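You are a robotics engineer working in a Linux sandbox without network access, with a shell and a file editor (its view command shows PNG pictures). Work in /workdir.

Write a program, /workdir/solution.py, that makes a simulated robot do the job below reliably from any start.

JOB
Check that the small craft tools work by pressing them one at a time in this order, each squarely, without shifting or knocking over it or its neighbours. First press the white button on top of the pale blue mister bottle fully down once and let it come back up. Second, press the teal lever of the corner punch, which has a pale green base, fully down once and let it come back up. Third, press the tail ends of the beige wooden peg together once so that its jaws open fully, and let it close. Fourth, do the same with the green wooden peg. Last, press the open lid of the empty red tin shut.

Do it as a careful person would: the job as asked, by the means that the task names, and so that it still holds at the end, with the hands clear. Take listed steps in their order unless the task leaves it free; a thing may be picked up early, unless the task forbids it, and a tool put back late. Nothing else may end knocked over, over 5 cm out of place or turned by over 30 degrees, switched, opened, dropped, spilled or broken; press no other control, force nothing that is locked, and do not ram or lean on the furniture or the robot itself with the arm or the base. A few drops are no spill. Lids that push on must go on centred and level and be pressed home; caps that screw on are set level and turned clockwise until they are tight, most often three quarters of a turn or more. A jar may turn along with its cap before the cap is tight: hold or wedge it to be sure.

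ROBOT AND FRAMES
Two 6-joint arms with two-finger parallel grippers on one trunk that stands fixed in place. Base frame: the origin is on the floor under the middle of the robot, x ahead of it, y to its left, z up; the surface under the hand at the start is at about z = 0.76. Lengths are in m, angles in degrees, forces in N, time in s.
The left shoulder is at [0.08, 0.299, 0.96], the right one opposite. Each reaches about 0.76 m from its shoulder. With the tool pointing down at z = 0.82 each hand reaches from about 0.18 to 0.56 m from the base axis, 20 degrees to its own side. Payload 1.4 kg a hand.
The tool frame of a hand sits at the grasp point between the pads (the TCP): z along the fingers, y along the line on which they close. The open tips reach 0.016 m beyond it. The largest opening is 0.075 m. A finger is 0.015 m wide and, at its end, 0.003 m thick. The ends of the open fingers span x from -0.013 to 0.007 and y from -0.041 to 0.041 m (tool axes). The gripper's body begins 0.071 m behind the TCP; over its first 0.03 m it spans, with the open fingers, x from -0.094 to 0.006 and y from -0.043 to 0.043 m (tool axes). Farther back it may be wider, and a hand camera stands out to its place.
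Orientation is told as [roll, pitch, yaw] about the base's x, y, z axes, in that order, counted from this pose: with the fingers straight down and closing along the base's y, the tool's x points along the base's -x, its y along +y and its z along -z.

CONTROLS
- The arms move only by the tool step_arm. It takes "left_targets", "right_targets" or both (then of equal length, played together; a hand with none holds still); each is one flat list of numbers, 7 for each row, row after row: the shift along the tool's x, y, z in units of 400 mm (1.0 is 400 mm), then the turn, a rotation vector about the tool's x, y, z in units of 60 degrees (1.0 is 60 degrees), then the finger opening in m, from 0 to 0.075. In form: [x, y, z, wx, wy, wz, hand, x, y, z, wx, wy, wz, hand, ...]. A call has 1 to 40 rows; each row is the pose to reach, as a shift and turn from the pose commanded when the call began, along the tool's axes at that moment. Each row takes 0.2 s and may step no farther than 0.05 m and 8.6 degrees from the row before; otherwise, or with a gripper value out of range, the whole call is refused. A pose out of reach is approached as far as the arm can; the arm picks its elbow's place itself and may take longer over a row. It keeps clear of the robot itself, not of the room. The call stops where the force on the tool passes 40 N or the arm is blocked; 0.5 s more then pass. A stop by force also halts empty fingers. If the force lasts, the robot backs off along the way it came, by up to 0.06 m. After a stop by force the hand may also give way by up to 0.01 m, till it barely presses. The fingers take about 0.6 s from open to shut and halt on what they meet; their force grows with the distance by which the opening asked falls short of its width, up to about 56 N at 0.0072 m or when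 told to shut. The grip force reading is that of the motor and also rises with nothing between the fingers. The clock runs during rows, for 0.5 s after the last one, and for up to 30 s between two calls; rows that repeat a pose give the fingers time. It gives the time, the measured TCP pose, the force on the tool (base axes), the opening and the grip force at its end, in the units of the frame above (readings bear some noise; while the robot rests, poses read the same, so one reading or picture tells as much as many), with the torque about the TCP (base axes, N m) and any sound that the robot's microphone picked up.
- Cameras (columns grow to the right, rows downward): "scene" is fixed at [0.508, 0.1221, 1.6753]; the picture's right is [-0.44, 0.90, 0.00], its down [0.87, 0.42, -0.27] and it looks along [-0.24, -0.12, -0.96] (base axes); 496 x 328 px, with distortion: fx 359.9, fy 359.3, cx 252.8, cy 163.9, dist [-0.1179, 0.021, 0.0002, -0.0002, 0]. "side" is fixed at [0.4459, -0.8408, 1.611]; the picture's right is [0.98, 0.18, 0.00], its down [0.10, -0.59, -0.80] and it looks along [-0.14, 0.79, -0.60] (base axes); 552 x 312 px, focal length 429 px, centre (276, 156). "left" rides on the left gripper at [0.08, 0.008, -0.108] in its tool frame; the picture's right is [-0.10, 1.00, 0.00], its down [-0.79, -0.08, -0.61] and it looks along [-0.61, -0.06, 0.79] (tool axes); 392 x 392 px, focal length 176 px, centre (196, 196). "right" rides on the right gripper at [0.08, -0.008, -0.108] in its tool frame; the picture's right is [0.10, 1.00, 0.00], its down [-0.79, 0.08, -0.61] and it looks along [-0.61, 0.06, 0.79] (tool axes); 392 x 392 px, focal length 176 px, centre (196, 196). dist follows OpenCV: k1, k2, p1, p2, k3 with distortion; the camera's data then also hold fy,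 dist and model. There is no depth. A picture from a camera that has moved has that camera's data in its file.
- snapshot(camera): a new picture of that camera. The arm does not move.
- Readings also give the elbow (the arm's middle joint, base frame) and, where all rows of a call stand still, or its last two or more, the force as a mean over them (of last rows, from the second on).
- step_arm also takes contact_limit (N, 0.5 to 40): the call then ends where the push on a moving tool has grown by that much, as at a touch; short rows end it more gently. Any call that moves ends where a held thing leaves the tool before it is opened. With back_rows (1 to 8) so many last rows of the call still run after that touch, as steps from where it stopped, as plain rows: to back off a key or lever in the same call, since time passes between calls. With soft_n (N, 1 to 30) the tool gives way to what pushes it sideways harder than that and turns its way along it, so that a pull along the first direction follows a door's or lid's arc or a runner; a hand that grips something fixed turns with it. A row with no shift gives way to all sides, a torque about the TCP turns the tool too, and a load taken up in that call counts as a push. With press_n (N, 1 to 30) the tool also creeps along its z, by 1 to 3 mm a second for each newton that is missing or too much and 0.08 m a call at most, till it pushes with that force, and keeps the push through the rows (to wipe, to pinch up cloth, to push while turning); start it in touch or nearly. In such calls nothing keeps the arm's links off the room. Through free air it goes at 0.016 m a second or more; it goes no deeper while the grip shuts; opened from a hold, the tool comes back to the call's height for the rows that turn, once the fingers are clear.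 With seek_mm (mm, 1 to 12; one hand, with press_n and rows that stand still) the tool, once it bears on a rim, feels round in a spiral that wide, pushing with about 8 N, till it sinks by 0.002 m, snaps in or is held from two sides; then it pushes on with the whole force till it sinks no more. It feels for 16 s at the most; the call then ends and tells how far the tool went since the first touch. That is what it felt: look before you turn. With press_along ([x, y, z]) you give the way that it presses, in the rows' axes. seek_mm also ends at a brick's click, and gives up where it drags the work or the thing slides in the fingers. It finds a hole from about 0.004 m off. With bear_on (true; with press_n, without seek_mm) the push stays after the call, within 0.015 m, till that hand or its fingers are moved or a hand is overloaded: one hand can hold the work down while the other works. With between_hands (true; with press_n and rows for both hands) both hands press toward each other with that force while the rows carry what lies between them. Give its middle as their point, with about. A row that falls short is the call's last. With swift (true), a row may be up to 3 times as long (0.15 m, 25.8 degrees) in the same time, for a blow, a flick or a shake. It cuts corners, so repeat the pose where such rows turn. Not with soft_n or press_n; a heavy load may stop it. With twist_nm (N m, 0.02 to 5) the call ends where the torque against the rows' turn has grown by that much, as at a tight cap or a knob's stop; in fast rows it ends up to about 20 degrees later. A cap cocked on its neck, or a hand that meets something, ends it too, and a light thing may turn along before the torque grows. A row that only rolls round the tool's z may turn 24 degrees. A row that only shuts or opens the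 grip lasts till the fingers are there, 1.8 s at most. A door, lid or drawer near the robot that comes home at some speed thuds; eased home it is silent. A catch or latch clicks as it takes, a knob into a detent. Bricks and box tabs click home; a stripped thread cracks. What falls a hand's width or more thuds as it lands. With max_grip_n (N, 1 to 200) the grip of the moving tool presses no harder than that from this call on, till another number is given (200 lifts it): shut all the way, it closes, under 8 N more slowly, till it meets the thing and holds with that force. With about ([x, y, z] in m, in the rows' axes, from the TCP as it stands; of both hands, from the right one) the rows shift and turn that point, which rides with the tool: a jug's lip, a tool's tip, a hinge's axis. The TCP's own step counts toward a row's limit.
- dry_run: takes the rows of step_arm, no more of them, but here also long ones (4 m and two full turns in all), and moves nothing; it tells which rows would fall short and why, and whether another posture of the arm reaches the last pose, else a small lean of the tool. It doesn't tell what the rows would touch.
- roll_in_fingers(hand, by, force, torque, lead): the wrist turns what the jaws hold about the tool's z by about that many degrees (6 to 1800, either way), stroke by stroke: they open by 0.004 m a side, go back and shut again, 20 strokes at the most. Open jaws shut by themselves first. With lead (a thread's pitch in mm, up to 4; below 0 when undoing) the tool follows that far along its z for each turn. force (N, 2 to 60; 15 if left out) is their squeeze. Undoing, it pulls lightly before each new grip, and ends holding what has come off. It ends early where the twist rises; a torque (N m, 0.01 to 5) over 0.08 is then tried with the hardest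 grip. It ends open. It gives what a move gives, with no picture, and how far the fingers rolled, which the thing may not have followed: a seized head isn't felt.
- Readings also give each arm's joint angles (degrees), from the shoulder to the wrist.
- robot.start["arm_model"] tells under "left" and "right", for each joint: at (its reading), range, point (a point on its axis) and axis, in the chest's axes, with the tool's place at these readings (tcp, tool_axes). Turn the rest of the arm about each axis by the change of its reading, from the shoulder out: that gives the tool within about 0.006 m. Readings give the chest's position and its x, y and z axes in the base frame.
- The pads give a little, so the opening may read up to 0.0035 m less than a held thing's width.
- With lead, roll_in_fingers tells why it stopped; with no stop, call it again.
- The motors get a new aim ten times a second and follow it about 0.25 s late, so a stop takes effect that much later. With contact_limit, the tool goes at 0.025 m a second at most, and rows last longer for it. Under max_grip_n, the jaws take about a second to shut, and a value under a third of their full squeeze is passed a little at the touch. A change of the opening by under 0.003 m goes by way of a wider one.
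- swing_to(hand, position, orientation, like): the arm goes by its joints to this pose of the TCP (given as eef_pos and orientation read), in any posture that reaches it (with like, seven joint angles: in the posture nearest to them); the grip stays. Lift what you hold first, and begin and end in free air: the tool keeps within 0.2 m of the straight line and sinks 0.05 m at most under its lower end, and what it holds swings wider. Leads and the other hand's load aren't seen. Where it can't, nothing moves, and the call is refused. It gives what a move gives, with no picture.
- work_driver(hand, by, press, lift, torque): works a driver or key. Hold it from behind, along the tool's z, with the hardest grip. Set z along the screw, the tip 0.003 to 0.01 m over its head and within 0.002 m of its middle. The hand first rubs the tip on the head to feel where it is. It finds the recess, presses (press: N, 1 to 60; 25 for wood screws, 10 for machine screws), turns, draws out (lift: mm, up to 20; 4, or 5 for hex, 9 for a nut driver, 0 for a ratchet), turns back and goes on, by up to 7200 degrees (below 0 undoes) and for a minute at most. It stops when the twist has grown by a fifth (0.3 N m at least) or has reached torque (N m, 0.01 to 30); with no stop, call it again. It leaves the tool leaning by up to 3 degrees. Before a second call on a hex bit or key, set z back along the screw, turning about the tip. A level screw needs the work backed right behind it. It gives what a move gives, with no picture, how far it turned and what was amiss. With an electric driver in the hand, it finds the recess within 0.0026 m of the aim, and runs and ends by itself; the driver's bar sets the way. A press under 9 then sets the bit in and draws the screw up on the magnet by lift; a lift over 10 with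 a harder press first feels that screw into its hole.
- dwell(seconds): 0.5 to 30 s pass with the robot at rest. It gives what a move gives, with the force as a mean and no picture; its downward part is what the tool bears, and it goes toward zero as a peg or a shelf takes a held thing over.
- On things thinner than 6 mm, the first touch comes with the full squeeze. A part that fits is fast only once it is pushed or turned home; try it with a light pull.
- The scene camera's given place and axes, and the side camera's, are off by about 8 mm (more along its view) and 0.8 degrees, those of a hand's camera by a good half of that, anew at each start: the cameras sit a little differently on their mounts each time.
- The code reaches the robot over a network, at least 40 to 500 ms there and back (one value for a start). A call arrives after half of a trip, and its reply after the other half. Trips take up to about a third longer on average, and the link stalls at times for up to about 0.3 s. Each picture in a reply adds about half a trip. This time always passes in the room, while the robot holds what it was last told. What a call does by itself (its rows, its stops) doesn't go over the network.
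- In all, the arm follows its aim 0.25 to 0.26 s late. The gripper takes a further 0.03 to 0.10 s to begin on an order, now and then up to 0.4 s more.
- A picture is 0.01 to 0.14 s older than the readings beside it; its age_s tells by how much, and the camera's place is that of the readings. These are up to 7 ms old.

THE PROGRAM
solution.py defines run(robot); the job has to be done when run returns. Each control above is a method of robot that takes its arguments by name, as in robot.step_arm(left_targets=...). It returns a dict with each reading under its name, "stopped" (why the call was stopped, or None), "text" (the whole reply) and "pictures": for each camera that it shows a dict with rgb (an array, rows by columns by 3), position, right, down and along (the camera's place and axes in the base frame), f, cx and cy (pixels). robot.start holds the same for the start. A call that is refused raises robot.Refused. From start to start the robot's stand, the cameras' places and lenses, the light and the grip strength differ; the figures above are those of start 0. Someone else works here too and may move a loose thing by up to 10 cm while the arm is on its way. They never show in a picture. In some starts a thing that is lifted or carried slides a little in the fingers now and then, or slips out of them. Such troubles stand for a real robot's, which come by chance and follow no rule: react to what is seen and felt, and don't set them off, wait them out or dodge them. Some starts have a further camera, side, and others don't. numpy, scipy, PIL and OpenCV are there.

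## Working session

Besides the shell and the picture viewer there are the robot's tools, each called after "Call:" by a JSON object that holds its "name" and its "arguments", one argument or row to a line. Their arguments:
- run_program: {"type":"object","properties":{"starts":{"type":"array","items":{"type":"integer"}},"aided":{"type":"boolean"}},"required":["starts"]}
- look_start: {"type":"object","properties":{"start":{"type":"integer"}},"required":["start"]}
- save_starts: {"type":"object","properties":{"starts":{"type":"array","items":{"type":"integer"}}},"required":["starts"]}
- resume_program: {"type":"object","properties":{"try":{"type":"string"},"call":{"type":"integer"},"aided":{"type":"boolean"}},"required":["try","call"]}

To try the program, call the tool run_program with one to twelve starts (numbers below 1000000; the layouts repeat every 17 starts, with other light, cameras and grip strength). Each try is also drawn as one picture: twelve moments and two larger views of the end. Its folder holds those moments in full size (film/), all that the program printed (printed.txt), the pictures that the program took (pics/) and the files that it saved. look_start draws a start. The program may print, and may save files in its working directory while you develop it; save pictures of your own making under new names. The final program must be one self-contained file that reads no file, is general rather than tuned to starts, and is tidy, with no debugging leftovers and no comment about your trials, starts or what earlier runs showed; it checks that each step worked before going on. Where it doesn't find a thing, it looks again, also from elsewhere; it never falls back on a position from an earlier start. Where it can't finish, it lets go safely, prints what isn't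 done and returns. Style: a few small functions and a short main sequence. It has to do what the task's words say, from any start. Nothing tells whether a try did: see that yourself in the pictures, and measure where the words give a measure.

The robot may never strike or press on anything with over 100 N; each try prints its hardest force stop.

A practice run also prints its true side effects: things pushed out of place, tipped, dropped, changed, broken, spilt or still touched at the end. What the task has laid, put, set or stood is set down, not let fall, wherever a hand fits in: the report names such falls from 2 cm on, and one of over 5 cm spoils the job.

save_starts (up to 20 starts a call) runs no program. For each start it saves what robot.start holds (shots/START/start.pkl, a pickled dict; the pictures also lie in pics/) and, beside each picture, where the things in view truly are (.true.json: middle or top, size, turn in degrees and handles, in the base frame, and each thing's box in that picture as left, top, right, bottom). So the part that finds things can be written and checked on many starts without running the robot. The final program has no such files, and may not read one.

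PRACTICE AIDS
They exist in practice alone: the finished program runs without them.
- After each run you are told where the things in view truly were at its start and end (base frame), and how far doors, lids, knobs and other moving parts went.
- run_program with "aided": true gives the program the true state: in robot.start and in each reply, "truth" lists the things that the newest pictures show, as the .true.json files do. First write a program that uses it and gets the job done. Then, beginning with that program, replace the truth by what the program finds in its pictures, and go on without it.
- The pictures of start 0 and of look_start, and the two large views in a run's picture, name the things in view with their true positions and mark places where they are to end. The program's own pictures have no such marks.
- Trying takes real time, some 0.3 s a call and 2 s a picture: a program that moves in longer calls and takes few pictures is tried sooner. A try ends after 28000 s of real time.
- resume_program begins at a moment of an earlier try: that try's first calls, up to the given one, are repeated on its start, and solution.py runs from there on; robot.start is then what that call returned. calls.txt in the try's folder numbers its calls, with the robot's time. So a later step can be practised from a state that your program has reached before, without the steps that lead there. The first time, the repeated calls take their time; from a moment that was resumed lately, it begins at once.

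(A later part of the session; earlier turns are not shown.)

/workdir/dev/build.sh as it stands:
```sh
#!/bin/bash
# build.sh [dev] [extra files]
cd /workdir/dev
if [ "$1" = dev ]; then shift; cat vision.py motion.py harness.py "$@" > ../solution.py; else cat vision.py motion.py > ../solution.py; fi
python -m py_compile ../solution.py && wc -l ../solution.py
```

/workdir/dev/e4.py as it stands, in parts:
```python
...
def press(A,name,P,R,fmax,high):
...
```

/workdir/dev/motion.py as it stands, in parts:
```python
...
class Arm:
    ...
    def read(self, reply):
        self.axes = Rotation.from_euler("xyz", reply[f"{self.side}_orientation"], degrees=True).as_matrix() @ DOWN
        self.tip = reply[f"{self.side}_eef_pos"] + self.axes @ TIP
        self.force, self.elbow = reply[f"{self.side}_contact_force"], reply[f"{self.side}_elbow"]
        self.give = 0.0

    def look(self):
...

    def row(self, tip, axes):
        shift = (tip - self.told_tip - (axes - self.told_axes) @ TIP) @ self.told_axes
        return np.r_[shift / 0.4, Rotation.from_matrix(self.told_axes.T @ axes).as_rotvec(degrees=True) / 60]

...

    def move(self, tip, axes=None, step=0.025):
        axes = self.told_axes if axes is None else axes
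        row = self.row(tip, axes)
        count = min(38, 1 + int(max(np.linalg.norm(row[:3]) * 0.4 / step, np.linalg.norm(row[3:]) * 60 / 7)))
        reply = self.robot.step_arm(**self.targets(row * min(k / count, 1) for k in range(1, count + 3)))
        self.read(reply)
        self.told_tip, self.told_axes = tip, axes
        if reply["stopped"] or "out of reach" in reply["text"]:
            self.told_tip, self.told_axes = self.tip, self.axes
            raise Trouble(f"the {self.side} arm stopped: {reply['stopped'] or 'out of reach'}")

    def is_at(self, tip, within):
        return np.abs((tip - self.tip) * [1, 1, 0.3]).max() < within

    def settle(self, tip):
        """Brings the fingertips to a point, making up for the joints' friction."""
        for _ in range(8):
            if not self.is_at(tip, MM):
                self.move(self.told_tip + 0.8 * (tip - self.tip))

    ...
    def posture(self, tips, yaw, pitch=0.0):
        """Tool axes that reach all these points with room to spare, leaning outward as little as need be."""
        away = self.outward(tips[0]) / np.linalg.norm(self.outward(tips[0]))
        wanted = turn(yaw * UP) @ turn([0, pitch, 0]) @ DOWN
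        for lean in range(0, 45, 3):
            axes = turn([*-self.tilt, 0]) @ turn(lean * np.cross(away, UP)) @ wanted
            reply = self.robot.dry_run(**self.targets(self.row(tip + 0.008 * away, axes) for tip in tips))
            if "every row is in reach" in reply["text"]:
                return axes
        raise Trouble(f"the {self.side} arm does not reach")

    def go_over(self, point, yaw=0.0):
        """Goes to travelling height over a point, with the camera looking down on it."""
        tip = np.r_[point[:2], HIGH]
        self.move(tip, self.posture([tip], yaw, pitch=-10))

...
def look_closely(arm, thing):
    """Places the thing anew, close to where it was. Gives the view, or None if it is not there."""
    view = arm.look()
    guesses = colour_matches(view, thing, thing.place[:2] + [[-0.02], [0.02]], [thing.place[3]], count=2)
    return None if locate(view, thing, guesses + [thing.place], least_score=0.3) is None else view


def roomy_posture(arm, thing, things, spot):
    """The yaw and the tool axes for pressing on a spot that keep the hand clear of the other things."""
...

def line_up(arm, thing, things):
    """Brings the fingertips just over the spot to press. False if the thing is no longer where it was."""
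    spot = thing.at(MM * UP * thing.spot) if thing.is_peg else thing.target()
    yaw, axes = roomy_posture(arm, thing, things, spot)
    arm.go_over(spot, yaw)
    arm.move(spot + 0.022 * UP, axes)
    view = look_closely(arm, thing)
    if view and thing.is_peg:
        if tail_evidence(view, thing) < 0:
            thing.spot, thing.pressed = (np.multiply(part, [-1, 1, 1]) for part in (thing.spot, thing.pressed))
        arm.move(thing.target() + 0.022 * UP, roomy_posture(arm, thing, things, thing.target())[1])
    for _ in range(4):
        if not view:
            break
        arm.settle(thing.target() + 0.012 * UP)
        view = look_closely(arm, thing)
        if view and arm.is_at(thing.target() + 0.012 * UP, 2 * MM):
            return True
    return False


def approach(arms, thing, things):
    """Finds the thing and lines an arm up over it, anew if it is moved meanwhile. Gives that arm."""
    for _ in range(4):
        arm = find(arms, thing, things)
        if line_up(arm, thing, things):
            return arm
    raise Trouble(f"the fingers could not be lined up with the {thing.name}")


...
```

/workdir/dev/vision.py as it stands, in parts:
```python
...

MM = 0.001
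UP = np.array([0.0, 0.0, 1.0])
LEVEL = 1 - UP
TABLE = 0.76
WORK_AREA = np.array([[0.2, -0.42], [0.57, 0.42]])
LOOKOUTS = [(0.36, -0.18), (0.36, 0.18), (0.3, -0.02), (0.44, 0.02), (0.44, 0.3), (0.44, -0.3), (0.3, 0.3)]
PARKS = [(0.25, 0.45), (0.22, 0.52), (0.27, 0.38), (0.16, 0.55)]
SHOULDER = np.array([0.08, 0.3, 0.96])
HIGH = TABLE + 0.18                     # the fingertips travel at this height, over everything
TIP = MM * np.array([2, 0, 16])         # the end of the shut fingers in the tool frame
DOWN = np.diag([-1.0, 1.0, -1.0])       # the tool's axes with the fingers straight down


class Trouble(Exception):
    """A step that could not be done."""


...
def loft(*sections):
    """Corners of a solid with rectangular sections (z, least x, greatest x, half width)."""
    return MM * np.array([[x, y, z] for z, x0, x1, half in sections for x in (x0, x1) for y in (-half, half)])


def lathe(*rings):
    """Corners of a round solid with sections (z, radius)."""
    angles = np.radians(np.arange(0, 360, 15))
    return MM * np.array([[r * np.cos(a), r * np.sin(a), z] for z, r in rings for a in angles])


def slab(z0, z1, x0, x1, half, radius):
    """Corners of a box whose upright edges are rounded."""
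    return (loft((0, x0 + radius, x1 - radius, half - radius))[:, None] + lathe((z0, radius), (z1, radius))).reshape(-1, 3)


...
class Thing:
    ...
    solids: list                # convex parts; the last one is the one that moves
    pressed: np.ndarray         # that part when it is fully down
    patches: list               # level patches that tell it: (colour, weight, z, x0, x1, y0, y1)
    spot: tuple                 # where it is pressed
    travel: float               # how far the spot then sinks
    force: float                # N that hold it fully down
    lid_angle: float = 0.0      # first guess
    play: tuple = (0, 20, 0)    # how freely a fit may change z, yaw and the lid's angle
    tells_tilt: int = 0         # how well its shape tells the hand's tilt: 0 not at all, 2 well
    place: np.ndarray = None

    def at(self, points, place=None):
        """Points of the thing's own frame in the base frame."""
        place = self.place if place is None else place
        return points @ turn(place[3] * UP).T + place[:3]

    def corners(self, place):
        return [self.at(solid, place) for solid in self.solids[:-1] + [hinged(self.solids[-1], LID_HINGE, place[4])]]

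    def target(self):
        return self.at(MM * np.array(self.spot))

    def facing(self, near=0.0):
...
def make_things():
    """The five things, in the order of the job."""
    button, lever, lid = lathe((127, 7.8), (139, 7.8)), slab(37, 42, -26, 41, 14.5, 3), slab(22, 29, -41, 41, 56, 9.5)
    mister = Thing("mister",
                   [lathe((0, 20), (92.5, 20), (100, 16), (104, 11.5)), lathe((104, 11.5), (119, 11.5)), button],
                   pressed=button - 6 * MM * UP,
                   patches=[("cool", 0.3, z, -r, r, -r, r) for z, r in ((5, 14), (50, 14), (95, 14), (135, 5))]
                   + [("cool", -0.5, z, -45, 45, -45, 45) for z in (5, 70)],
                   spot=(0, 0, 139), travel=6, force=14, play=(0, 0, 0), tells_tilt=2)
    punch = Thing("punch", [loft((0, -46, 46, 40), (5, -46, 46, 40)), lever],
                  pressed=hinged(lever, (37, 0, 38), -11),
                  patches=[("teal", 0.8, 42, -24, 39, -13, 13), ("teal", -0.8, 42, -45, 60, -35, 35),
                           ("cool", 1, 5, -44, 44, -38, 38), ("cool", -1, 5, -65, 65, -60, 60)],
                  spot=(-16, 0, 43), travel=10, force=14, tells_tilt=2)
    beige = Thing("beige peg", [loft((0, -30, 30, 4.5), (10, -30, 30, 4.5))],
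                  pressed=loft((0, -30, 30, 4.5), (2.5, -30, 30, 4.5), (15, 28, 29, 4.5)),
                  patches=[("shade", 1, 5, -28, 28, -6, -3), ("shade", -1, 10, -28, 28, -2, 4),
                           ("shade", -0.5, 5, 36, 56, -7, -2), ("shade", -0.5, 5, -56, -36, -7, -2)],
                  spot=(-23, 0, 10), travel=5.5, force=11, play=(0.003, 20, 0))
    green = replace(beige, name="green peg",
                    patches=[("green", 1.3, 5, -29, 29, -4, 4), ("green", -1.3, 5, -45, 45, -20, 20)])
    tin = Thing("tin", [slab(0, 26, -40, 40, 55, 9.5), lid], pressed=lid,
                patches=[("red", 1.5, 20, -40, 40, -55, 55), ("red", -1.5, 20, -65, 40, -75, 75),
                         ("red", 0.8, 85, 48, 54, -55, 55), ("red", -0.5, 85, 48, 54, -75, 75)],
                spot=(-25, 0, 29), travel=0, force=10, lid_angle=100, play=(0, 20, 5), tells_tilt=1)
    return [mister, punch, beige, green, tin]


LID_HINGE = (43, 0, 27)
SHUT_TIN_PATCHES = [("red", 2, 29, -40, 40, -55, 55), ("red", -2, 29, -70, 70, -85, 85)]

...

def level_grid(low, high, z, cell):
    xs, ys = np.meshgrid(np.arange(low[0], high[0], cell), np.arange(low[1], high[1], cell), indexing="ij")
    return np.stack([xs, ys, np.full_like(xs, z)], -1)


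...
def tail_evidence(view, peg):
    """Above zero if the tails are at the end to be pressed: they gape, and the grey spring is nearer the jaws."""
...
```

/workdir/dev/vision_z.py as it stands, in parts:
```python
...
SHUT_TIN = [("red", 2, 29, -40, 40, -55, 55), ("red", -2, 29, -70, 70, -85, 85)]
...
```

```bash
cd /workdir/dev; python - <<'E'
s=open('vision.py').read()
a=s.index('MM = 0.001');b=s.index('class Trouble')
s=s[:a]+'''MM = 0.001
UP = np.array([0.0, 0.0, 1.0])
LEVEL = 1 - UP
TABLE = 0.76
HIGH = TABLE + 0.18                     # the fingertips travel at this height, over everything
WORK_AREA = np.array([[0.2, -0.42], [0.57, 0.42]])
LOOKOUTS = [(0.36, -0.18), (0.36, 0.18), (0.3, -0.02), (0.44, 0.02), (0.44, 0.3), (0.44, -0.3), (0.3, 0.3)]
PARKS = [(0.25, 0.45), (0.22, 0.52), (0.27, 0.38), (0.16, 0.55)]
SHOULDER = np.array([0.08, 0.3, 0.96])  # this and the parks are the left arm's; the right's are mirrored
TIP = MM * np.array([2, 0, 16])         # the end of the shut fingers in the tool frame
DOWN = np.diag([-1.0, 1.0, -1.0])       # the tool's axes with the fingers straight down
LID_HINGE = (43, 0, 27)                 # mm, in the tin's frame


'''+s[b:]
s=s.replace('''LID_HINGE = (43, 0, 27)
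SHUT_TIN''','''SHUT_TIN''')
s=s.replace('''    return (loft((0, x0 + radius, x1 - radius, half - radius))[:, None] + lathe((z0, radius), (z1, radius))).reshape(-1, 3)
''','''    centres = loft((0, x0 + radius, x1 - radius, half - radius))
    return (centres[:, None] + lathe((z0, radius), (z1, radius))).reshape(-1, 3)
''')
s=s.replace('''    button, lever, lid = lathe((127, 7.8), (139, 7.8)), slab(37, 42, -26, 41, 14.5, 3), slab(22, 29, -41, 41, 56, 9.5)
''','''    button = lathe((127, 7.8), (139, 7.8))
    lever = slab(37, 42, -26, 41, 14.5, 3)
    lid = slab(22, 29, -41, 41, 56, 9.5)
''')
s=s.replace('''    def corners(self, place):
''','''    def corners(self, place):
        """The corners of each of its solids in the base frame."""
''')
s=s.replace('''    def target(self):
''','''    def target(self):
        """The spot to press, in the base frame."""
''')
s=s.replace('''def level_grid(low, high, z, cell):
''','''def level_grid(low, high, z, cell):
    """Points at one height that cover a rectangle."""
''')
s=s.replace('''    tells_tilt: int = 0         # how well its shape tells the hand's tilt: 0 not at all, 2 well
''','''    tells_tilt: int = 0         # how well its shape tells the hand's tilt, so how freely a fit may change that
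''')
open('vision.py','w').write(s)
s=open('motion.py').read()
s=s.replace("tip + 0.008 * away","tip + 0.012 * away")
s=s.replace('''        self.give = 0.0
''','''        self.give = 0.0     # how far the last small step stayed above its aim
''')
s=s.replace('''    def row(self, tip, axes):
''','''    def row(self, tip, axes):
        """The shift and turn from the pose last told to this one, in the units of step_arm."""
''')
s=s.replace('''    def move(self, tip, axes=None, step=0.025):
''','''    def move(self, tip, axes=None, step=0.025):
        """Goes straight to a pose and comes to rest there."""
''')
a=s.index('def line_up');b=s.index('def approach')
s=s[:a]+'''def line_up(arm, thing, things):
    """Brings the fingertips just over the spot to press. False if the thing is no longer where it was.

    A peg is first looked at from over its middle, to tell its tails from its jaws.
    """
    spot = thing.at(MM * UP * thing.spot) if thing.is_peg else thing.target()
    yaw, axes = roomy_posture(arm, thing, things, spot)
    arm.go_over(spot, yaw)
    arm.move(spot + 0.022 * UP, axes)
    view = look_closely(arm, thing)
    if not view:
        return False
    if thing.is_peg:
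        if tail_evidence(view, thing) < 0:
            thing.spot, thing.pressed = (np.multiply(part, [-1, 1, 1]) for part in (thing.spot, thing.pressed))
        _, axes = roomy_posture(arm, thing, things, thing.target())
        arm.move(thing.target() + 0.022 * UP, axes)
    for _ in range(4):
        arm.settle(thing.target() + 0.012 * UP)
        if not look_closely(arm, thing):
            break
        if arm.is_at(thing.target() + 0.012 * UP, 2 * MM):
            return True
    return False


'''+s[b:]
open('motion.py','w').write(s)
E
./build.sh; awk 'length>120{print FILENAME": "FNR": "length}' ../solution.py; python -m pyflakes ../solution.py 2>&1 | head; sed -n '/^def calibrate/,$p' motion.py
```

```text
655 ../solution.py
python3.13: No module named pyflakes
def calibrate(arm):
    """Finds how the hand's camera truly sits; from then on the fingers are kept shut."""
    for point in PARKS:
        arm.park(point)
        shift = measure_camera_shift(arm.look(), arm.axes)
        if shift is not None:
            arm.camera_shift, arm.opening = shift, 0.0
            return
    raise Trouble(f"the {arm.side} camera does not show the fingertips")


def take_arm(arms, point):
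    """The arm nearest to a point; the other one makes way."""
    near, far = sorted(arms, key=lambda arm: np.linalg.norm(arm.outward(point)))
    far.park()
    near.rise()
    return near


def survey(arm, things):
    """Looks over the table, notes where the things are and how the hand is tilted. Gives those that it saw."""
    view, seen = arm.look(), []
    for thing in sorted(things, key=lambda thing: thing.name == "beige peg"):
        area = WORK_AREA if thing.place is None else np.clip(thing.place[:2] + [[-0.14], [0.14]], *WORK_AREA)
        guesses = colour_matches(view, thing, area, [0] if thing.name == "mister" else range(-180, 180, 10))
        tilt = locate(view, thing, guesses, least_score=0.45)
        if tilt is not None:
            seen.append(thing)
            view.colours["shade"] *= view.outside(thing.corners(thing.place), tilt)
            arm.tilts += [tilt] * thing.tells_tilt
            view.tilt = arm.tilt
    return seen


def find(arms, thing, things):
    """Looks from one place after another till an arm is close over the thing and sees it. Gives that arm."""
    lookouts = cycle(LOOKOUTS)
    for _ in range(2 * len(LOOKOUTS)):
        expected = thing.place
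        point, yaw = (next(lookouts), 0.0) if expected is None else thing.lookout()
        arm = take_arm(arms, point if expected is None else expected)
        arm.go_over(point, yaw)
        if thing not in survey(arm, things):
            thing.place = None
        elif expected is not None and np.linalg.norm((thing.place - expected)[:2]) < 0.04:
            return arm
    raise Trouble(f"the {thing.name} was not found")


def look_closely(arm, thing):
    """Places the thing anew, close to where it was. Gives the view, or None if it is not there."""
    view = arm.look()
    guesses = colour_matches(view, thing, thing.place[:2] + [[-0.02], [0.02]], [thing.place[3]], count=2)
    return None if locate(view, thing, guesses + [thing.place], least_score=0.3) is None else view


def roomy_posture(arm, thing, things, spot):
    """The yaw and the tool axes for pressing on a spot that keep the hand clear of the other things."""
    others = [solid for other in things if other is not thing and other.place is not None
              for solid in other.corners(other.place)]
    yaws = thing.facing(arm.yaw) + np.array([0, 20, -20, 40, -40, 60, -60, 80, -80])
    for room, yaw in product((0.015, 0.005), yaws):
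        with suppress(Trouble):
            axes = arm.posture([spot + 0.03 * UP, spot - 0.04 * UP], yaw)
            hand = [spot - thing.travel * MM * UP + (solid - TIP) @ axes.T for solid in HAND]
            if all(gap(solid, other) > room for solid in hand for other in others):
                return yaw, axes
    raise Trouble(f"the hand cannot get at the {thing.name}")


def line_up(arm, thing, things):
    """Brings the fingertips just over the spot to press. False if the thing is no longer where it was.

    A peg is first looked at from over its middle, to tell its tails from its jaws.
    """
    spot = thing.at(MM * UP * thing.spot) if thing.is_peg else thing.target()
    yaw, axes = roomy_posture(arm, thing, things, spot)
    arm.go_over(spot, yaw)
    arm.move(spot + 0.022 * UP, axes)
    view = look_closely(arm, thing)
    if not view:
        return False
    if thing.is_peg:
        if tail_evidence(view, thing) < 0:
            thing.spot, thing.pressed = (np.multiply(part, [-1, 1, 1]) for part in (thing.spot, thing.pressed))
        _, axes = roomy_posture(arm, thing, things, thing.target())
        arm.move(thing.target() + 0.022 * UP, axes)
    for _ in range(4):
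        arm.settle(thing.target() + 0.012 * UP)
        if not look_closely(arm, thing):
            break
        if arm.is_at(thing.target() + 0.012 * UP, 2 * MM):
            return True
    return False


def approach(arms, thing, things):
    """Finds the thing and lines an arm up over it, anew if it is moved meanwhile. Gives that arm."""
    for _ in range(4):
        arm = find(arms, thing, things)
        if line_up(arm, thing, things):
            return arm
    raise Trouble(f"the fingers could not be lined up with the {thing.name}")


def push_down(arm, thing):
    """Presses straight down on the thing's spot till it stops. Gives how far it sank under load, in mm."""
    spot, free = thing.target(), []
    heights, forces = [arm.tip[2] / MM], [0]
    while arm.told_tip[2] > spot[2] - 0.07 and arm.tip[2] > spot[2] - (thing.travel + 8) * MM:
        arm.inch(spot, -2.5 * MM)
        if arm.tip[2] > spot[2] + 4 * MM or not free:
            free.append(arm.force[2])
        heights.append(arm.tip[2] / MM)
        forces.append(arm.force[2] - np.median(free))
        if forces[-1] > thing.force + 6 or (forces[-1] > thing.force and np.ptp(heights[-3:]) < 0.7):
            return heights[np.flatnonzero(np.less(forces, 3))[-1]] - heights[-1]
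    return 0.0


def let_go(arm, thing):
    """Eases straight up off the thing's spot."""
    spot = thing.target()
    while min(arm.tip[2], arm.told_tip[2]) < spot[2] + 4 * MM and arm.told_tip[2] < spot[2] + 0.02:
        arm.inch(spot, 3 * MM)
    clear = spot + 0.03 * UP
    arm.move(clear, arm.posture([clear], arm.yaw), step=0.005)


def try_tool(arms, thing, things):
    """Presses a button, a lever or a peg's tails once, and checks that it went down and came back."""
    for _ in range(3):
        arm = approach(arms, thing, things)
        sunk = push_down(arm, thing)
        went_down = pressed_evidence(arm.look(), thing) > 0 or sunk > 0.7 * thing.travel
        let_go(arm, thing)
        if went_down:
            break
    else:
        raise Trouble(f"the {thing.name} does not go down")
    plainly_up = pressed_evidence(arm.look(), thing) < -0.05
    if not plainly_up and pressed_evidence(approach(arms, thing, things).look(), thing) > 0.1:
        raise Trouble(f"the {thing.name} did not spring back")


def tip_lid_over(arm, tin):
    """Goes down behind the lid and pushes it round its hinge. False if the tin is no longer where it was."""
    def behind_lid(angle):
        return tin.at(hinged(MM * (tin.spot + 3 * UP), LID_HINGE, angle))

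    arm.go_over(behind_lid(75), tin.place[3])
    if not look_closely(arm, tin):
        return False
    yaw, lid_angle = tin.place[3:]
    path = [behind_lid(angle) for angle in np.linspace(lid_angle + 28, 8, 13)]
    arm.go_over(path[0], yaw)
    axes = arm.posture(path, yaw, pitch=-5)
    for point in path:
        arm.move(point, axes, step=0.008)
    arm.move(path[-1], arm.posture([path[-1], path[-1] - 0.04 * UP], yaw))
    return True


def shut_tin(arms, tin, things):
    """Tips the lid over, presses it home and checks that it stays shut."""
    for _ in range(3):
        arm = find(arms, tin, things)
        if not tip_lid_over(arm, tin):
            continue
        shut = replace(tin, patches=SHUT_TIN_PATCHES, lid_angle=0, place=np.r_[tin.place[:4], 0])
        push_down(arm, shut)
        let_go(arm, shut)
        arm.move(shut.at(np.array([-0.04, 0, 0.1])))
        if look_closely(arm, shut) and shut.place[4] < 5:
            return
    raise Trouble("the lid did not shut")


def clear_hands(arms):
    """Lifts both hands off whatever they touch and parks them beside the work."""
    for arm in arms:
        try:
            arm.park()
        except (Trouble, arm.robot.Refused) as trouble:
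            print(f"The {arm.side} hand is not parked: {trouble}.")


def run(robot):
    arms = [Arm(robot, "right"), Arm(robot, "left")]
    things = make_things()
    to_do = list(things)
    try:
        for arm in arms:
            calibrate(arm)
        for thing in things:
            (shut_tin if thing.name == "tin" else try_tool)(arms, thing, things)
            to_do.remove(thing)
    except (Trouble, robot.Refused) as trouble:
        print(f"Stopped: {trouble}. Not done: {', '.join(thing.name for thing in to_do)}.")
    finally:
        clear_hands(arms)
```

```bash
cd /workdir/dev; python - <<'E'
s=open('motion.py').read()
s=s.replace('''    """Looks over the table, notes where the things are and how the hand is tilted. Gives those that it saw."""
''','''    """Looks over the table, notes where the things are and how the hand is tilted. Gives those that it saw.

    The beige peg has the table's colour and is told by its shaded flank, so it comes last, with the others masked.
    """
''')
open('motion.py','w').write(s)
E
./build.sh dev; cp vision.py vision_v4.py; cp motion.py motion_v4.py
```

```text
700 ../solution.py
```

Call:
{"name": "run_program", "arguments": {
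  "starts": [321]
}}

```text
start 321: the program ran to its end; ended at 358 s after 280 calls; force stops 0; side effects: none; picture: runs/021_start321/film.png
truly, at the start (base frame, m): mister button middle [0.4, -0.2, 0.893], slid to -0.0 (shut 0.0, open 0.006); corner punch lever middle [0.404, -0.05, 0.799], turned to -0.0 degrees (shut 0.0, open 11.0); beige clip jaw middle [0.32, 0.075, 0.768], turned to -0.0 degrees (shut 0.0, open 12.0); green clip jaw middle [0.43, 0.075, 0.768], turned to -0.0 degrees (shut 0.0, open 12.0); clip tin lid middle [0.471, 0.2, 0.829], turned to 100.0 degrees (shut 0.0, open 115.0); beige wooden clip middle [0.32, 0.07, 0.762], turned -90.0 degrees; clip tin middle [0.42, 0.2, 0.773], turned -90.0 degrees; water mister middle [0.4, -0.2, 0.82], turned -90.0 degrees; green wooden clip middle [0.43, 0.07, 0.762], turned -90.0 degrees; corner punch middle [0.396, -0.05, 0.781], turned -90.0 degrees; cream card base middle [0.575, -0.555, 0.76], turned -88.0 degrees; white background panel middle [0.615, -0.4, 0.76], turned -92.0 degrees; long copper strip middle [0.624, 0.188, 0.765], turned 100.0 degrees; black card panel middle [0.587, -0.003, 0.765], turned -94.0 degrees; copper spacer panel middle [0.587, -0.005, 0.766], turned -93.0 degrees
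truly, at the end (base frame, m): mister button middle [0.4, -0.2, 0.893], slid to -0.0 (shut 0.0, open 0.006); corner punch lever middle [0.404, -0.05, 0.799], turned to -0.0 degrees (shut 0.0, open 11.0); beige clip jaw middle [0.318, 0.076, 0.768], turned to -0.0 degrees (shut 0.0, open 12.0); green clip jaw middle [0.429, 0.073, 0.768], turned to -0.0 degrees (shut 0.0, open 12.0); clip tin lid middle [0.419, 0.2, 0.788], turned to -0.0 degrees (shut 0.0, open 115.0); water mister middle [0.4, -0.2, 0.82], turned -90.0 degrees; clip tin middle [0.419, 0.2, 0.773], turned -90.0 degrees; cream card base middle [0.575, -0.555, 0.76], turned -88.0 degrees; white background panel middle [0.615, -0.4, 0.76], turned -92.0 degrees; ruler middle [0.515, 0.72, 0.761], turned -89.0 degrees; beige wooden clip middle [0.318, 0.071, 0.762], turned -90.0 degrees
truly, parts that move: mister button slides from 0 (shut) to 6 (open) mm: -0 at the start, -0 to 6 on the way, -0 at the end; corner punch lever turns from 0 (shut) to 11 (open) degrees: -0 at the start, -0 to 11 on the way, -0 at the end; beige clip jaw turns from 0 (shut) to 12 (open) degrees: -0 at the start, -0 to 11.5 on the way, -0 at the end; green clip jaw turns from 0 (shut) to 12 (open) degrees: -0 at the start, -0 to 11.5 on the way, -0 at the end; clip tin lid turns from 0 (shut) to 115 (open) degrees: 100 at the start, -0 to 100 on the way, -0 at the end
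```

Call:
{"name": "run_program", "arguments": {
  "starts": [4401,4402,4403,4404,4405,4406,4407,4408]
}}

```text
start 4401: the program ran to its end; ended at 319 s after 272 calls; force stops 0; side effects: none; picture: runs/022_start4401/film.png
truly, at the start (base frame, m): mister button middle [0.4, -0.2, 0.893], slid to -0.0 (shut 0.0, open 0.006); corner punch lever middle [0.404, -0.05, 0.799], turned to -0.0 degrees (shut 0.0, open 11.0); beige clip jaw middle [0.32, 0.075, 0.768], turned to -0.0 degrees (shut 0.0, open 12.0); green clip jaw middle [0.43, 0.075, 0.768], turned to -0.0 degrees (shut 0.0, open 12.0); clip tin lid middle [0.471, 0.2, 0.829], turned to 100.0 degrees (shut 0.0, open 115.0); clip tin middle [0.42, 0.2, 0.773], turned -90.0 degrees; water mister middle [0.4, -0.2, 0.82], turned -90.0 degrees; corner punch middle [0.396, -0.05, 0.781], turned -90.0 degrees; beige wooden clip middle [0.32, 0.07, 0.762], turned -90.0 degrees; green wooden clip middle [0.43, 0.07, 0.762], turned -90.0 degrees; copper spacer panel middle [0.587, -0.005, 0.766], turned -93.0 degrees; black card panel middle [0.587, -0.003, 0.765], turned -94.0 degrees; copper art deco frame middle [0.596, -0.104, 0.765], turned -95.0 degrees
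truly, at the end (base frame, m): mister button middle [0.399, -0.2, 0.893], slid to -0.0 (shut 0.0, open 0.006); corner punch lever middle [0.404, -0.05, 0.799], turned to -0.0 degrees (shut 0.0, open 11.0); beige clip jaw middle [0.319, 0.074, 0.768], turned to -0.0 degrees (shut 0.0, open 12.0); green clip jaw middle [0.43, 0.073, 0.768], turned to -0.0 degrees (shut 0.0, open 12.0); clip tin lid middle [0.419, 0.2, 0.788], turned to -0.0 degrees (shut 0.0, open 115.0); water mister middle [0.399, -0.2, 0.82], turned -90.0 degrees; clip tin middle [0.419, 0.2, 0.773], turned -90.0 degrees; cream card base middle [0.575, -0.555, 0.76], turned -88.0 degrees; white background panel middle [0.615, -0.4, 0.76], turned -92.0 degrees; ruler middle [0.515, 0.72, 0.761], turned -89.0 degrees; beige wooden clip middle [0.319, 0.069, 0.762], turned -90.0 degrees
truly, parts that move: mister button slides from 0 (shut) to 6 (open) mm: -0 at the start, -0 to 6 on the way, -0 at the end; corner punch lever turns from 0 (shut) to 11 (open) degrees: -0 at the start, -0 to 11 on the way, -0 at the end; beige clip jaw turns from 0 (shut) to 12 (open) degrees: -0 at the start, -0 to 11.5 on the way, -0 at the end; green clip jaw turns from 0 (shut) to 12 (open) degrees: -0 at the start, -0 to 11.5 on the way, -0 at the end; clip tin lid turns from 0 (shut) to 115 (open) degrees: 100 at the start, -0 to 100 on the way, -0 at the end

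start 4402: the program ran to its end; ended at 368 s after 285 calls; force stops 0; side effects: none; picture: runs/022_start4402/film.png
truly, at the start (base frame, m): mister button middle [0.4, -0.2, 0.893], slid to -0.0 (shut 0.0, open 0.006); corner punch lever middle [0.404, -0.05, 0.799], turned to -0.0 degrees (shut 0.0, open 11.0); beige clip jaw middle [0.32, 0.075, 0.768], turned to -0.0 degrees (shut 0.0, open 12.0); green clip jaw middle [0.43, 0.075, 0.768], turned to -0.0 degrees (shut 0.0, open 12.0); clip tin lid middle [0.471, 0.2, 0.829], turned to 100.0 degrees (shut 0.0, open 115.0); clip tin middle [0.42, 0.2, 0.773], turned -90.0 degrees; water mister middle [0.4, -0.2, 0.82], turned -90.0 degrees; corner punch middle [0.396, -0.05, 0.781], turned -90.0 degrees; beige wooden clip middle [0.32, 0.07, 0.762], turned -90.0 degrees; green wooden clip middle [0.43, 0.07, 0.762], turned -90.0 degrees; long copper strip middle [0.624, 0.188, 0.765], turned 100.0 degrees; copper spacer panel middle [0.587, -0.005, 0.766], turned -93.0 degrees; black card panel middle [0.587, -0.003, 0.765], turned -94.0 degrees; copper art deco frame middle [0.596, -0.104, 0.765], turned -95.0 degrees
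truly, at the end (base frame, m): mister button middle [0.399, -0.2, 0.893], slid to -0.0 (shut 0.0, open 0.006); corner punch lever middle [0.404, -0.05, 0.799], turned to -0.0 degrees (shut 0.0, open 11.0); beige clip jaw middle [0.321, 0.075, 0.768], turned to -0.0 degrees (shut 0.0, open 12.0); green clip jaw middle [0.429, 0.074, 0.768], turned to -0.0 degrees (shut 0.0, open 12.0); clip tin lid middle [0.419, 0.2, 0.788], turned to -0.0 degrees (shut 0.0, open 115.0); water mister middle [0.399, -0.2, 0.82], turned -90.0 degrees; clip tin middle [0.42, 0.2, 0.773], turned -90.0 degrees; cream card base middle [0.575, -0.555, 0.76], turned -88.0 degrees; white background panel middle [0.615, -0.4, 0.76], turned -92.0 degrees; ruler middle [0.515, 0.72, 0.761], turned -89.0 degrees; beige wooden clip middle [0.321, 0.07, 0.762], turned -90.0 degrees
truly, parts that move: mister button slides from 0 (shut) to 6 (open) mm: -0 at the start, -0 to 6 on the way, -0 at the end; corner punch lever turns from 0 (shut) to 11 (open) degrees: -0 at the start, -0 to 11 on the way, -0 at the end; beige clip jaw turns from 0 (shut) to 12 (open) degrees: -0 at the start, -0 to 11.5 on the way, -0 at the end; green clip jaw turns from 0 (shut) to 12 (open) degrees: -0 at the start, -0 to 11.5 on the way, -0 at the end; clip tin lid turns from 0 (shut) to 115 (open) degrees: 100 at the start, -0 to 100 on the way, -0 at the end

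start 4403: the program ran to its end; ended at 335 s after 282 calls; force stops 0; side effects: none; picture: runs/022_start4403/film.png
truly, at the start (base frame, m): mister button middle [0.4, -0.15, 0.893], slid to -0.0 (shut 0.0, open 0.006); corner punch lever middle [0.404, 0.0, 0.799], turned to -0.0 degrees (shut 0.0, open 11.0); beige clip jaw middle [0.32, 0.125, 0.768], turned to -0.0 degrees (shut 0.0, open 12.0); green clip jaw middle [0.43, 0.125, 0.768], turned to -0.0 degrees (shut 0.0, open 12.0); clip tin lid middle [0.471, 0.25, 0.829], turned to 100.0 degrees (shut 0.0, open 115.0); water mister middle [0.4, -0.15, 0.82], turned -90.0 degrees; corner punch middle [0.396, 0.0, 0.781], turned -90.0 degrees; clip tin middle [0.42, 0.25, 0.773], turned -90.0 degrees; beige wooden clip middle [0.32, 0.12, 0.762], turned -90.0 degrees; copper spacer panel middle [0.587, 0.045, 0.766], turned -93.0 degrees; copper art deco frame middle [0.596, -0.054, 0.765], turned -95.0 degrees; black card panel middle [0.587, 0.047, 0.765], turned -94.0 degrees; long copper strip middle [0.624, 0.238, 0.765], turned 100.0 degrees; short copper strip middle [0.63, 0.263, 0.766], turned 68.0 degrees
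truly, at the end (base frame, m): mister button middle [0.399, -0.15, 0.893], slid to -0.0 (shut 0.0, open 0.006); corner punch lever middle [0.4, 0.004, 0.799], turned to -0.0 degrees (shut 0.0, open 11.0); beige clip jaw middle [0.32, 0.123, 0.768], turned to -0.0 degrees (shut 0.0, open 12.0); green clip jaw middle [0.43, 0.123, 0.768], turned to -0.0 degrees (shut 0.0, open 12.0); clip tin lid middle [0.419, 0.25, 0.788], turned to -0.0 degrees (shut 0.0, open 115.0); clip tin middle [0.419, 0.25, 0.773], turned -90.0 degrees; water mister middle [0.399, -0.15, 0.82], turned -90.0 degrees; beige wooden clip middle [0.32, 0.118, 0.762], turned -90.0 degrees; cream card base middle [0.575, -0.505, 0.76], turned -88.0 degrees; green wooden clip middle [0.43, 0.118, 0.762], turned -90.0 degrees; white background panel middle [0.615, -0.35, 0.76], turned -92.0 degrees
truly, parts that move: mister button slides from 0 (shut) to 6 (open) mm: -0 at the start, -0 to 6 on the way, -0 at the end; corner punch lever turns from 0 (shut) to 11 (open) degrees: -0 at the start, -0 to 11 on the way, -0 at the end; beige clip jaw turns from 0 (shut) to 12 (open) degrees: -0 at the start, -0 to 11.5 on the way, -0 at the end; green clip jaw turns from 0 (shut) to 12 (open) degrees: -0 at the start, -0 to 11.5 on the way, -0 at the end; clip tin lid turns from 0 (shut) to 115 (open) degrees: 100 at the start, -0 to 100 on the way, -0 at the end

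start 4404: the program ran to its end; ended at 428 s after 338 calls; force stops 0; side effects: none; picture: runs/022_start4404/film.png
truly, at the start (base frame, m): mister button middle [0.4, -0.25, 0.893], slid to -0.0 (shut 0.0, open 0.006); corner punch lever middle [0.404, -0.1, 0.799], turned to -0.0 degrees (shut 0.0, open 11.0); beige clip jaw middle [0.32, 0.025, 0.768], turned to -0.0 degrees (shut 0.0, open 12.0); green clip jaw middle [0.43, 0.025, 0.768], turned to -0.0 degrees (shut 0.0, open 12.0); clip tin lid middle [0.471, 0.15, 0.829], turned to 100.0 degrees (shut 0.0, open 115.0); corner punch middle [0.396, -0.1, 0.781], turned -90.0 degrees; water mister middle [0.4, -0.25, 0.82], turned -90.0 degrees; clip tin middle [0.42, 0.15, 0.773], turned -90.0 degrees; beige wooden clip middle [0.32, 0.02, 0.762], turned -90.0 degrees; green wooden clip middle [0.43, 0.02, 0.762], turned -90.0 degrees; copper spacer panel middle [0.587, -0.055, 0.766], turned -93.0 degrees; black card panel middle [0.587, -0.053, 0.765], turned -94.0 degrees; copper art deco frame middle [0.596, -0.154, 0.765], turned -95.0 degrees; long copper strip middle [0.624, 0.138, 0.765], turned 100.0 degrees; glass craft mat middle [0.691, -0.053, 0.762], turned -90.0 degrees
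truly, at the end (base frame, m): mister button middle [0.399, -0.25, 0.893], slid to -0.0 (shut 0.0, open 0.006); corner punch lever middle [0.404, -0.1, 0.799], turned to -0.0 degrees (shut 0.0, open 11.0); beige clip jaw middle [0.321, 0.024, 0.768], turned to -0.0 degrees (shut 0.0, open 12.0); green clip jaw middle [0.43, 0.027, 0.768], turned to -0.0 degrees (shut 0.0, open 12.0); clip tin lid middle [0.419, 0.15, 0.788], turned to -0.0 degrees (shut 0.0, open 115.0); water mister middle [0.399, -0.25, 0.82], turned -90.0 degrees; clip tin middle [0.419, 0.15, 0.773], turned -90.0 degrees; ruler middle [0.515, 0.67, 0.761], turned -89.0 degrees; cream card base middle [0.575, -0.605, 0.76], turned -88.0 degrees; white background panel middle [0.615, -0.45, 0.76], turned -92.0 degrees; corner punch middle [0.396, -0.1, 0.781], turned -90.0 degrees
truly, parts that move: mister button slides from 0 (shut) to 6 (open) mm: -0 at the start, -0 to 6 on the way, -0 at the end; corner punch lever turns from 0 (shut) to 11 (open) degrees: -0 at the start, -0 to 11 on the way, -0 at the end; beige clip jaw turns from 0 (shut) to 12 (open) degrees: -0 at the start, -0 to 11.5 on the way, -0 at the end; green clip jaw turns from 0 (shut) to 12 (open) degrees: -0 at the start, -0 to 11.5 on the way, -0 at the end; clip tin lid turns from 0 (shut) to 115 (open) degrees: 100 at the start, -0 to 100 on the way, -0 at the end

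start 4405: the program ran to its end; ended at 332 s after 287 calls; force stops 0; side effects: none; picture: runs/022_start4405/film.png
truly, at the start (base frame, m): mister button middle [0.4, -0.2, 0.893], slid to -0.0 (shut 0.0, open 0.006); corner punch lever middle [0.404, -0.05, 0.799], turned to -0.0 degrees (shut 0.0, open 11.0); beige clip jaw middle [0.32, 0.075, 0.768], turned to -0.0 degrees (shut 0.0, open 12.0); green clip jaw middle [0.43, 0.075, 0.768], turned to -0.0 degrees (shut 0.0, open 12.0); clip tin lid middle [0.471, 0.2, 0.829], turned to 100.0 degrees (shut 0.0, open 115.0); clip tin middle [0.42, 0.2, 0.773], turned -90.0 degrees; beige wooden clip middle [0.32, 0.07, 0.762], turned -90.0 degrees; water mister middle [0.4, -0.2, 0.82], turned -90.0 degrees; corner punch middle [0.396, -0.05, 0.781], turned -90.0 degrees; green wooden clip middle [0.43, 0.07, 0.762], turned -90.0 degrees; long copper strip middle [0.624, 0.188, 0.765], turned 100.0 degrees; black card panel middle [0.587, -0.003, 0.765], turned -94.0 degrees; copper spacer panel middle [0.587, -0.005, 0.766], turned -93.0 degrees; copper art deco frame middle [0.596, -0.104, 0.765], turned -95.0 degrees; clear glue cap middle [0.727, 0.111, 0.781], turned -90.0 degrees
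truly, at the end (base frame, m): mister button middle [0.399, -0.2, 0.893], slid to -0.0 (shut 0.0, open 0.006); corner punch lever middle [0.406, -0.048, 0.799], turned to -0.0 degrees (shut 0.0, open 11.0); beige clip jaw middle [0.317, 0.075, 0.768], turned to -0.0 degrees (shut 0.0, open 12.0); green clip jaw middle [0.431, 0.074, 0.768], turned to -0.0 degrees (shut 0.0, open 12.0); clip tin lid middle [0.419, 0.2, 0.788], turned to -0.0 degrees (shut 0.0, open 115.0); water mister middle [0.399, -0.2, 0.82], turned -90.0 degrees; clip tin middle [0.42, 0.2, 0.773], turned -90.0 degrees; cream card base middle [0.575, -0.555, 0.76], turned -88.0 degrees; white background panel middle [0.615, -0.4, 0.76], turned -92.0 degrees; beige wooden clip middle [0.317, 0.071, 0.762], turned -90.0 degrees; ruler middle [0.515, 0.72, 0.761], turned -89.0 degrees; green wooden clip middle [0.431, 0.07, 0.762], turned -90.0 degrees
truly, parts that move: mister button slides from 0 (shut) to 6 (open) mm: -0 at the start, -0 to 6 on the way, -0 at the end; corner punch lever turns from 0 (shut) to 11 (open) degrees: -0 at the start, -0 to 11 on the way, -0 at the end; beige clip jaw turns from 0 (shut) to 12 (open) degrees: -0 at the start, -0 to 11.5 on the way, -0 at the end; green clip jaw turns from 0 (shut) to 12 (open) degrees: -0 at the start, -0 to 11.5 on the way, -0 at the end; clip tin lid turns from 0 (shut) to 115 (open) degrees: 100 at the start, -0 to 100 on the way, -0 at the end

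start 4406: the program ran to its end; ended at 365 s after 298 calls; force stops 0; side effects: none; picture: runs/022_start4406/film.png
truly, at the start (base frame, m): mister button middle [0.4, -0.15, 0.893], slid to -0.0 (shut 0.0, open 0.006); corner punch lever middle [0.404, 0.0, 0.799], turned to -0.0 degrees (shut 0.0, open 11.0); beige clip jaw middle [0.32, 0.125, 0.768], turned to -0.0 degrees (shut 0.0, open 12.0); green clip jaw middle [0.43, 0.125, 0.768], turned to -0.0 degrees (shut 0.0, open 12.0); clip tin lid middle [0.471, 0.25, 0.829], turned to 100.0 degrees (shut 0.0, open 115.0); clip tin middle [0.42, 0.25, 0.773], turned -90.0 degrees; beige wooden clip middle [0.32, 0.12, 0.762], turned -90.0 degrees; corner punch middle [0.396, 0.0, 0.781], turned -90.0 degrees; water mister middle [0.4, -0.15, 0.82], turned -90.0 degrees; green wooden clip middle [0.43, 0.12, 0.762], turned -90.0 degrees; long copper strip middle [0.624, 0.238, 0.765], turned 100.0 degrees; copper spacer panel middle [0.587, 0.045, 0.766], turned -93.0 degrees; black card panel middle [0.587, 0.047, 0.765], turned -94.0 degrees; copper art deco frame middle [0.596, -0.054, 0.765], turned -95.0 degrees
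truly, at the end (base frame, m): mister button middle [0.399, -0.15, 0.893], slid to -0.0 (shut 0.0, open 0.006); corner punch lever middle [0.404, 0.0, 0.799], turned to -0.0 degrees (shut 0.0, open 11.0); beige clip jaw middle [0.32, 0.123, 0.768], turned to -0.0 degrees (shut 0.0, open 12.0); green clip jaw middle [0.429, 0.124, 0.768], turned to -0.0 degrees (shut 0.0, open 12.0); clip tin lid middle [0.419, 0.25, 0.788], turned to -0.0 degrees (shut 0.0, open 115.0); clip tin middle [0.419, 0.25, 0.773], turned -90.0 degrees; water mister middle [0.399, -0.15, 0.82], turned -90.0 degrees; cream card base middle [0.575, -0.505, 0.76], turned -88.0 degrees; beige wooden clip middle [0.32, 0.118, 0.762], turned -90.0 degrees; green wooden clip middle [0.429, 0.119, 0.762], turned -90.0 degrees; white background panel middle [0.615, -0.35, 0.76], turned -92.0 degrees
truly, parts that move: mister button slides from 0 (shut) to 6 (open) mm: -0 at the start, -0 to 6 on the way, -0 at the end; corner punch lever turns from 0 (shut) to 11 (open) degrees: -0 at the start, -0 to 11 on the way, -0 at the end; beige clip jaw turns from 0 (shut) to 12 (open) degrees: -0 at the start, -0 to 11.5 on the way, -0 at the end; green clip jaw turns from 0 (shut) to 12 (open) degrees: -0 at the start, -0 to 11.5 on the way, -0 at the end; clip tin lid turns from 0 (shut) to 115 (open) degrees: 100 at the start, -0 to 100 on the way, -0 at the end

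start 4407: the program ran to its end; ended at 383 s after 289 calls; force stops 0; side effects: none; picture: runs/022_start4407/film.png
truly, at the start (base frame, m): mister button middle [0.4, -0.25, 0.893], slid to -0.0 (shut 0.0, open 0.006); corner punch lever middle [0.404, -0.1, 0.799], turned to -0.0 degrees (shut 0.0, open 11.0); beige clip jaw middle [0.32, 0.025, 0.768], turned to -0.0 degrees (shut 0.0, open 12.0); green clip jaw middle [0.43, 0.025, 0.768], turned to -0.0 degrees (shut 0.0, open 12.0); clip tin lid middle [0.471, 0.15, 0.829], turned to 100.0 degrees (shut 0.0, open 115.0); beige wooden clip middle [0.32, 0.02, 0.762], turned -90.0 degrees; water mister middle [0.4, -0.25, 0.82], turned -90.0 degrees; clip tin middle [0.42, 0.15, 0.773], turned -90.0 degrees; green wooden clip middle [0.43, 0.02, 0.762], turned -90.0 degrees; corner punch middle [0.396, -0.1, 0.781], turned -90.0 degrees; cream card base middle [0.575, -0.605, 0.76], turned -88.0 degrees; white background panel middle [0.615, -0.45, 0.76], turned -92.0 degrees
truly, at the end (base frame, m): mister button middle [0.4, -0.25, 0.893], slid to -0.0 (shut 0.0, open 0.006); corner punch lever middle [0.404, -0.1, 0.799], turned to -0.0 degrees (shut 0.0, open 11.0); beige clip jaw middle [0.321, 0.024, 0.768], turned to -0.0 degrees (shut 0.0, open 12.0); green clip jaw middle [0.429, 0.028, 0.768], turned to -0.0 degrees (shut 0.0, open 12.0); clip tin lid middle [0.419, 0.15, 0.788], turned to -0.0 degrees (shut 0.0, open 115.0); water mister middle [0.4, -0.25, 0.82], turned -90.0 degrees; ruler middle [0.515, 0.67, 0.761], turned -89.0 degrees; clip tin middle [0.419, 0.15, 0.773], turned -90.0 degrees; cream card base middle [0.575, -0.605, 0.76], turned -88.0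 degrees; white background panel middle [0.615, -0.45, 0.76], turned -92.0 degrees; corner punch middle [0.396, -0.1, 0.781], turned -90.0 degrees
truly, parts that move: mister button slides from 0 (shut) to 6 (open) mm: -0 at the start, -0 to 6 on the way, -0 at the end; corner punch lever turns from 0 (shut) to 11 (open) degrees: -0 at the start, -0 to 11 on the way, -0 at the end; beige clip jaw turns from 0 (shut) to 12 (open) degrees: -0 at the start, -0 to 11.5 on the way, -0 at the end; green clip jaw turns from 0 (shut) to 12 (open) degrees: -0 at the start, -0 to 11.5 on the way, -0 at the end; clip tin lid turns from 0 (shut) to 115 (open) degrees: 100 at the start, -0 to 100 on the way, -0 at the end

start 4408: the program ran to its end; ended at 350 s after 283 calls; force stops 0; side effects: none; picture: runs/022_start4408/film.png
truly, at the start (base frame, m): mister button middle [0.4, -0.2, 0.893], slid to -0.0 (shut 0.0, open 0.006); corner punch lever middle [0.404, -0.05, 0.799], turned to -0.0 degrees (shut 0.0, open 11.0); beige clip jaw middle [0.32, 0.075, 0.768], turned to -0.0 degrees (shut 0.0, open 12.0); green clip jaw middle [0.43, 0.075, 0.768], turned to -0.0 degrees (shut 0.0, open 12.0); clip tin lid middle [0.471, 0.2, 0.829], turned to 100.0 degrees (shut 0.0, open 115.0); corner punch middle [0.396, -0.05, 0.781], turned -90.0 degrees; beige wooden clip middle [0.32, 0.07, 0.762], turned -90.0 degrees; water mister middle [0.4, -0.2, 0.82], turned -90.0 degrees; clip tin middle [0.42, 0.2, 0.773], turned -90.0 degrees; green wooden clip middle [0.43, 0.07, 0.762], turned -90.0 degrees; copper spacer panel middle [0.587, -0.005, 0.766], turned -93.0 degrees; black card panel middle [0.587, -0.003, 0.765], turned -94.0 degrees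; long copper strip middle [0.624, 0.188, 0.765], turned 100.0 degrees; copper art deco frame middle [0.596, -0.104, 0.765], turned -95.0 degrees
truly, at the end (base frame, m): mister button middle [0.399, -0.2, 0.893], slid to -0.0 (shut 0.0, open 0.006); corner punch lever middle [0.404, -0.05, 0.799], turned to -0.0 degrees (shut 0.0, open 11.0); beige clip jaw middle [0.32, 0.076, 0.768], turned to -0.0 degrees (shut 0.0, open 12.0); green clip jaw middle [0.431, 0.073, 0.768], turned to -0.0 degrees (shut 0.0, open 12.0); clip tin lid middle [0.419, 0.2, 0.788], turned to -0.0 degrees (shut 0.0, open 115.0); water mister middle [0.399, -0.2, 0.82], turned -90.0 degrees; clip tin middle [0.419, 0.2, 0.773], turned -90.0 degrees; cream card base middle [0.575, -0.555, 0.76], turned -88.0 degrees; white background panel middle [0.615, -0.4, 0.76], turned -92.0 degrees; ruler middle [0.515, 0.72, 0.761], turned -89.0 degrees; beige wooden clip middle [0.32, 0.071, 0.762], turned -90.0 degrees
truly, parts that move: mister button slides from 0 (shut) to 6 (open) mm: -0 at the start, -0 to 6 on the way, -0 at the end; corner punch lever turns from 0 (shut) to 11 (open) degrees: -0 at the start, -0 to 11 on the way, -0 at the end; beige clip jaw turns from 0 (shut) to 12 (open) degrees: -0 at the start, -0 to 11.5 on the way, -0 at the end; green clip jaw turns from 0 (shut) to 12 (open) degrees: -0 at the start, -0 to 11.5 on the way, -0 at the end; clip tin lid turns from 0 (shut) to 115 (open) degrees: 100 at the start, -0 to 100 on the way, -0 at the end
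```

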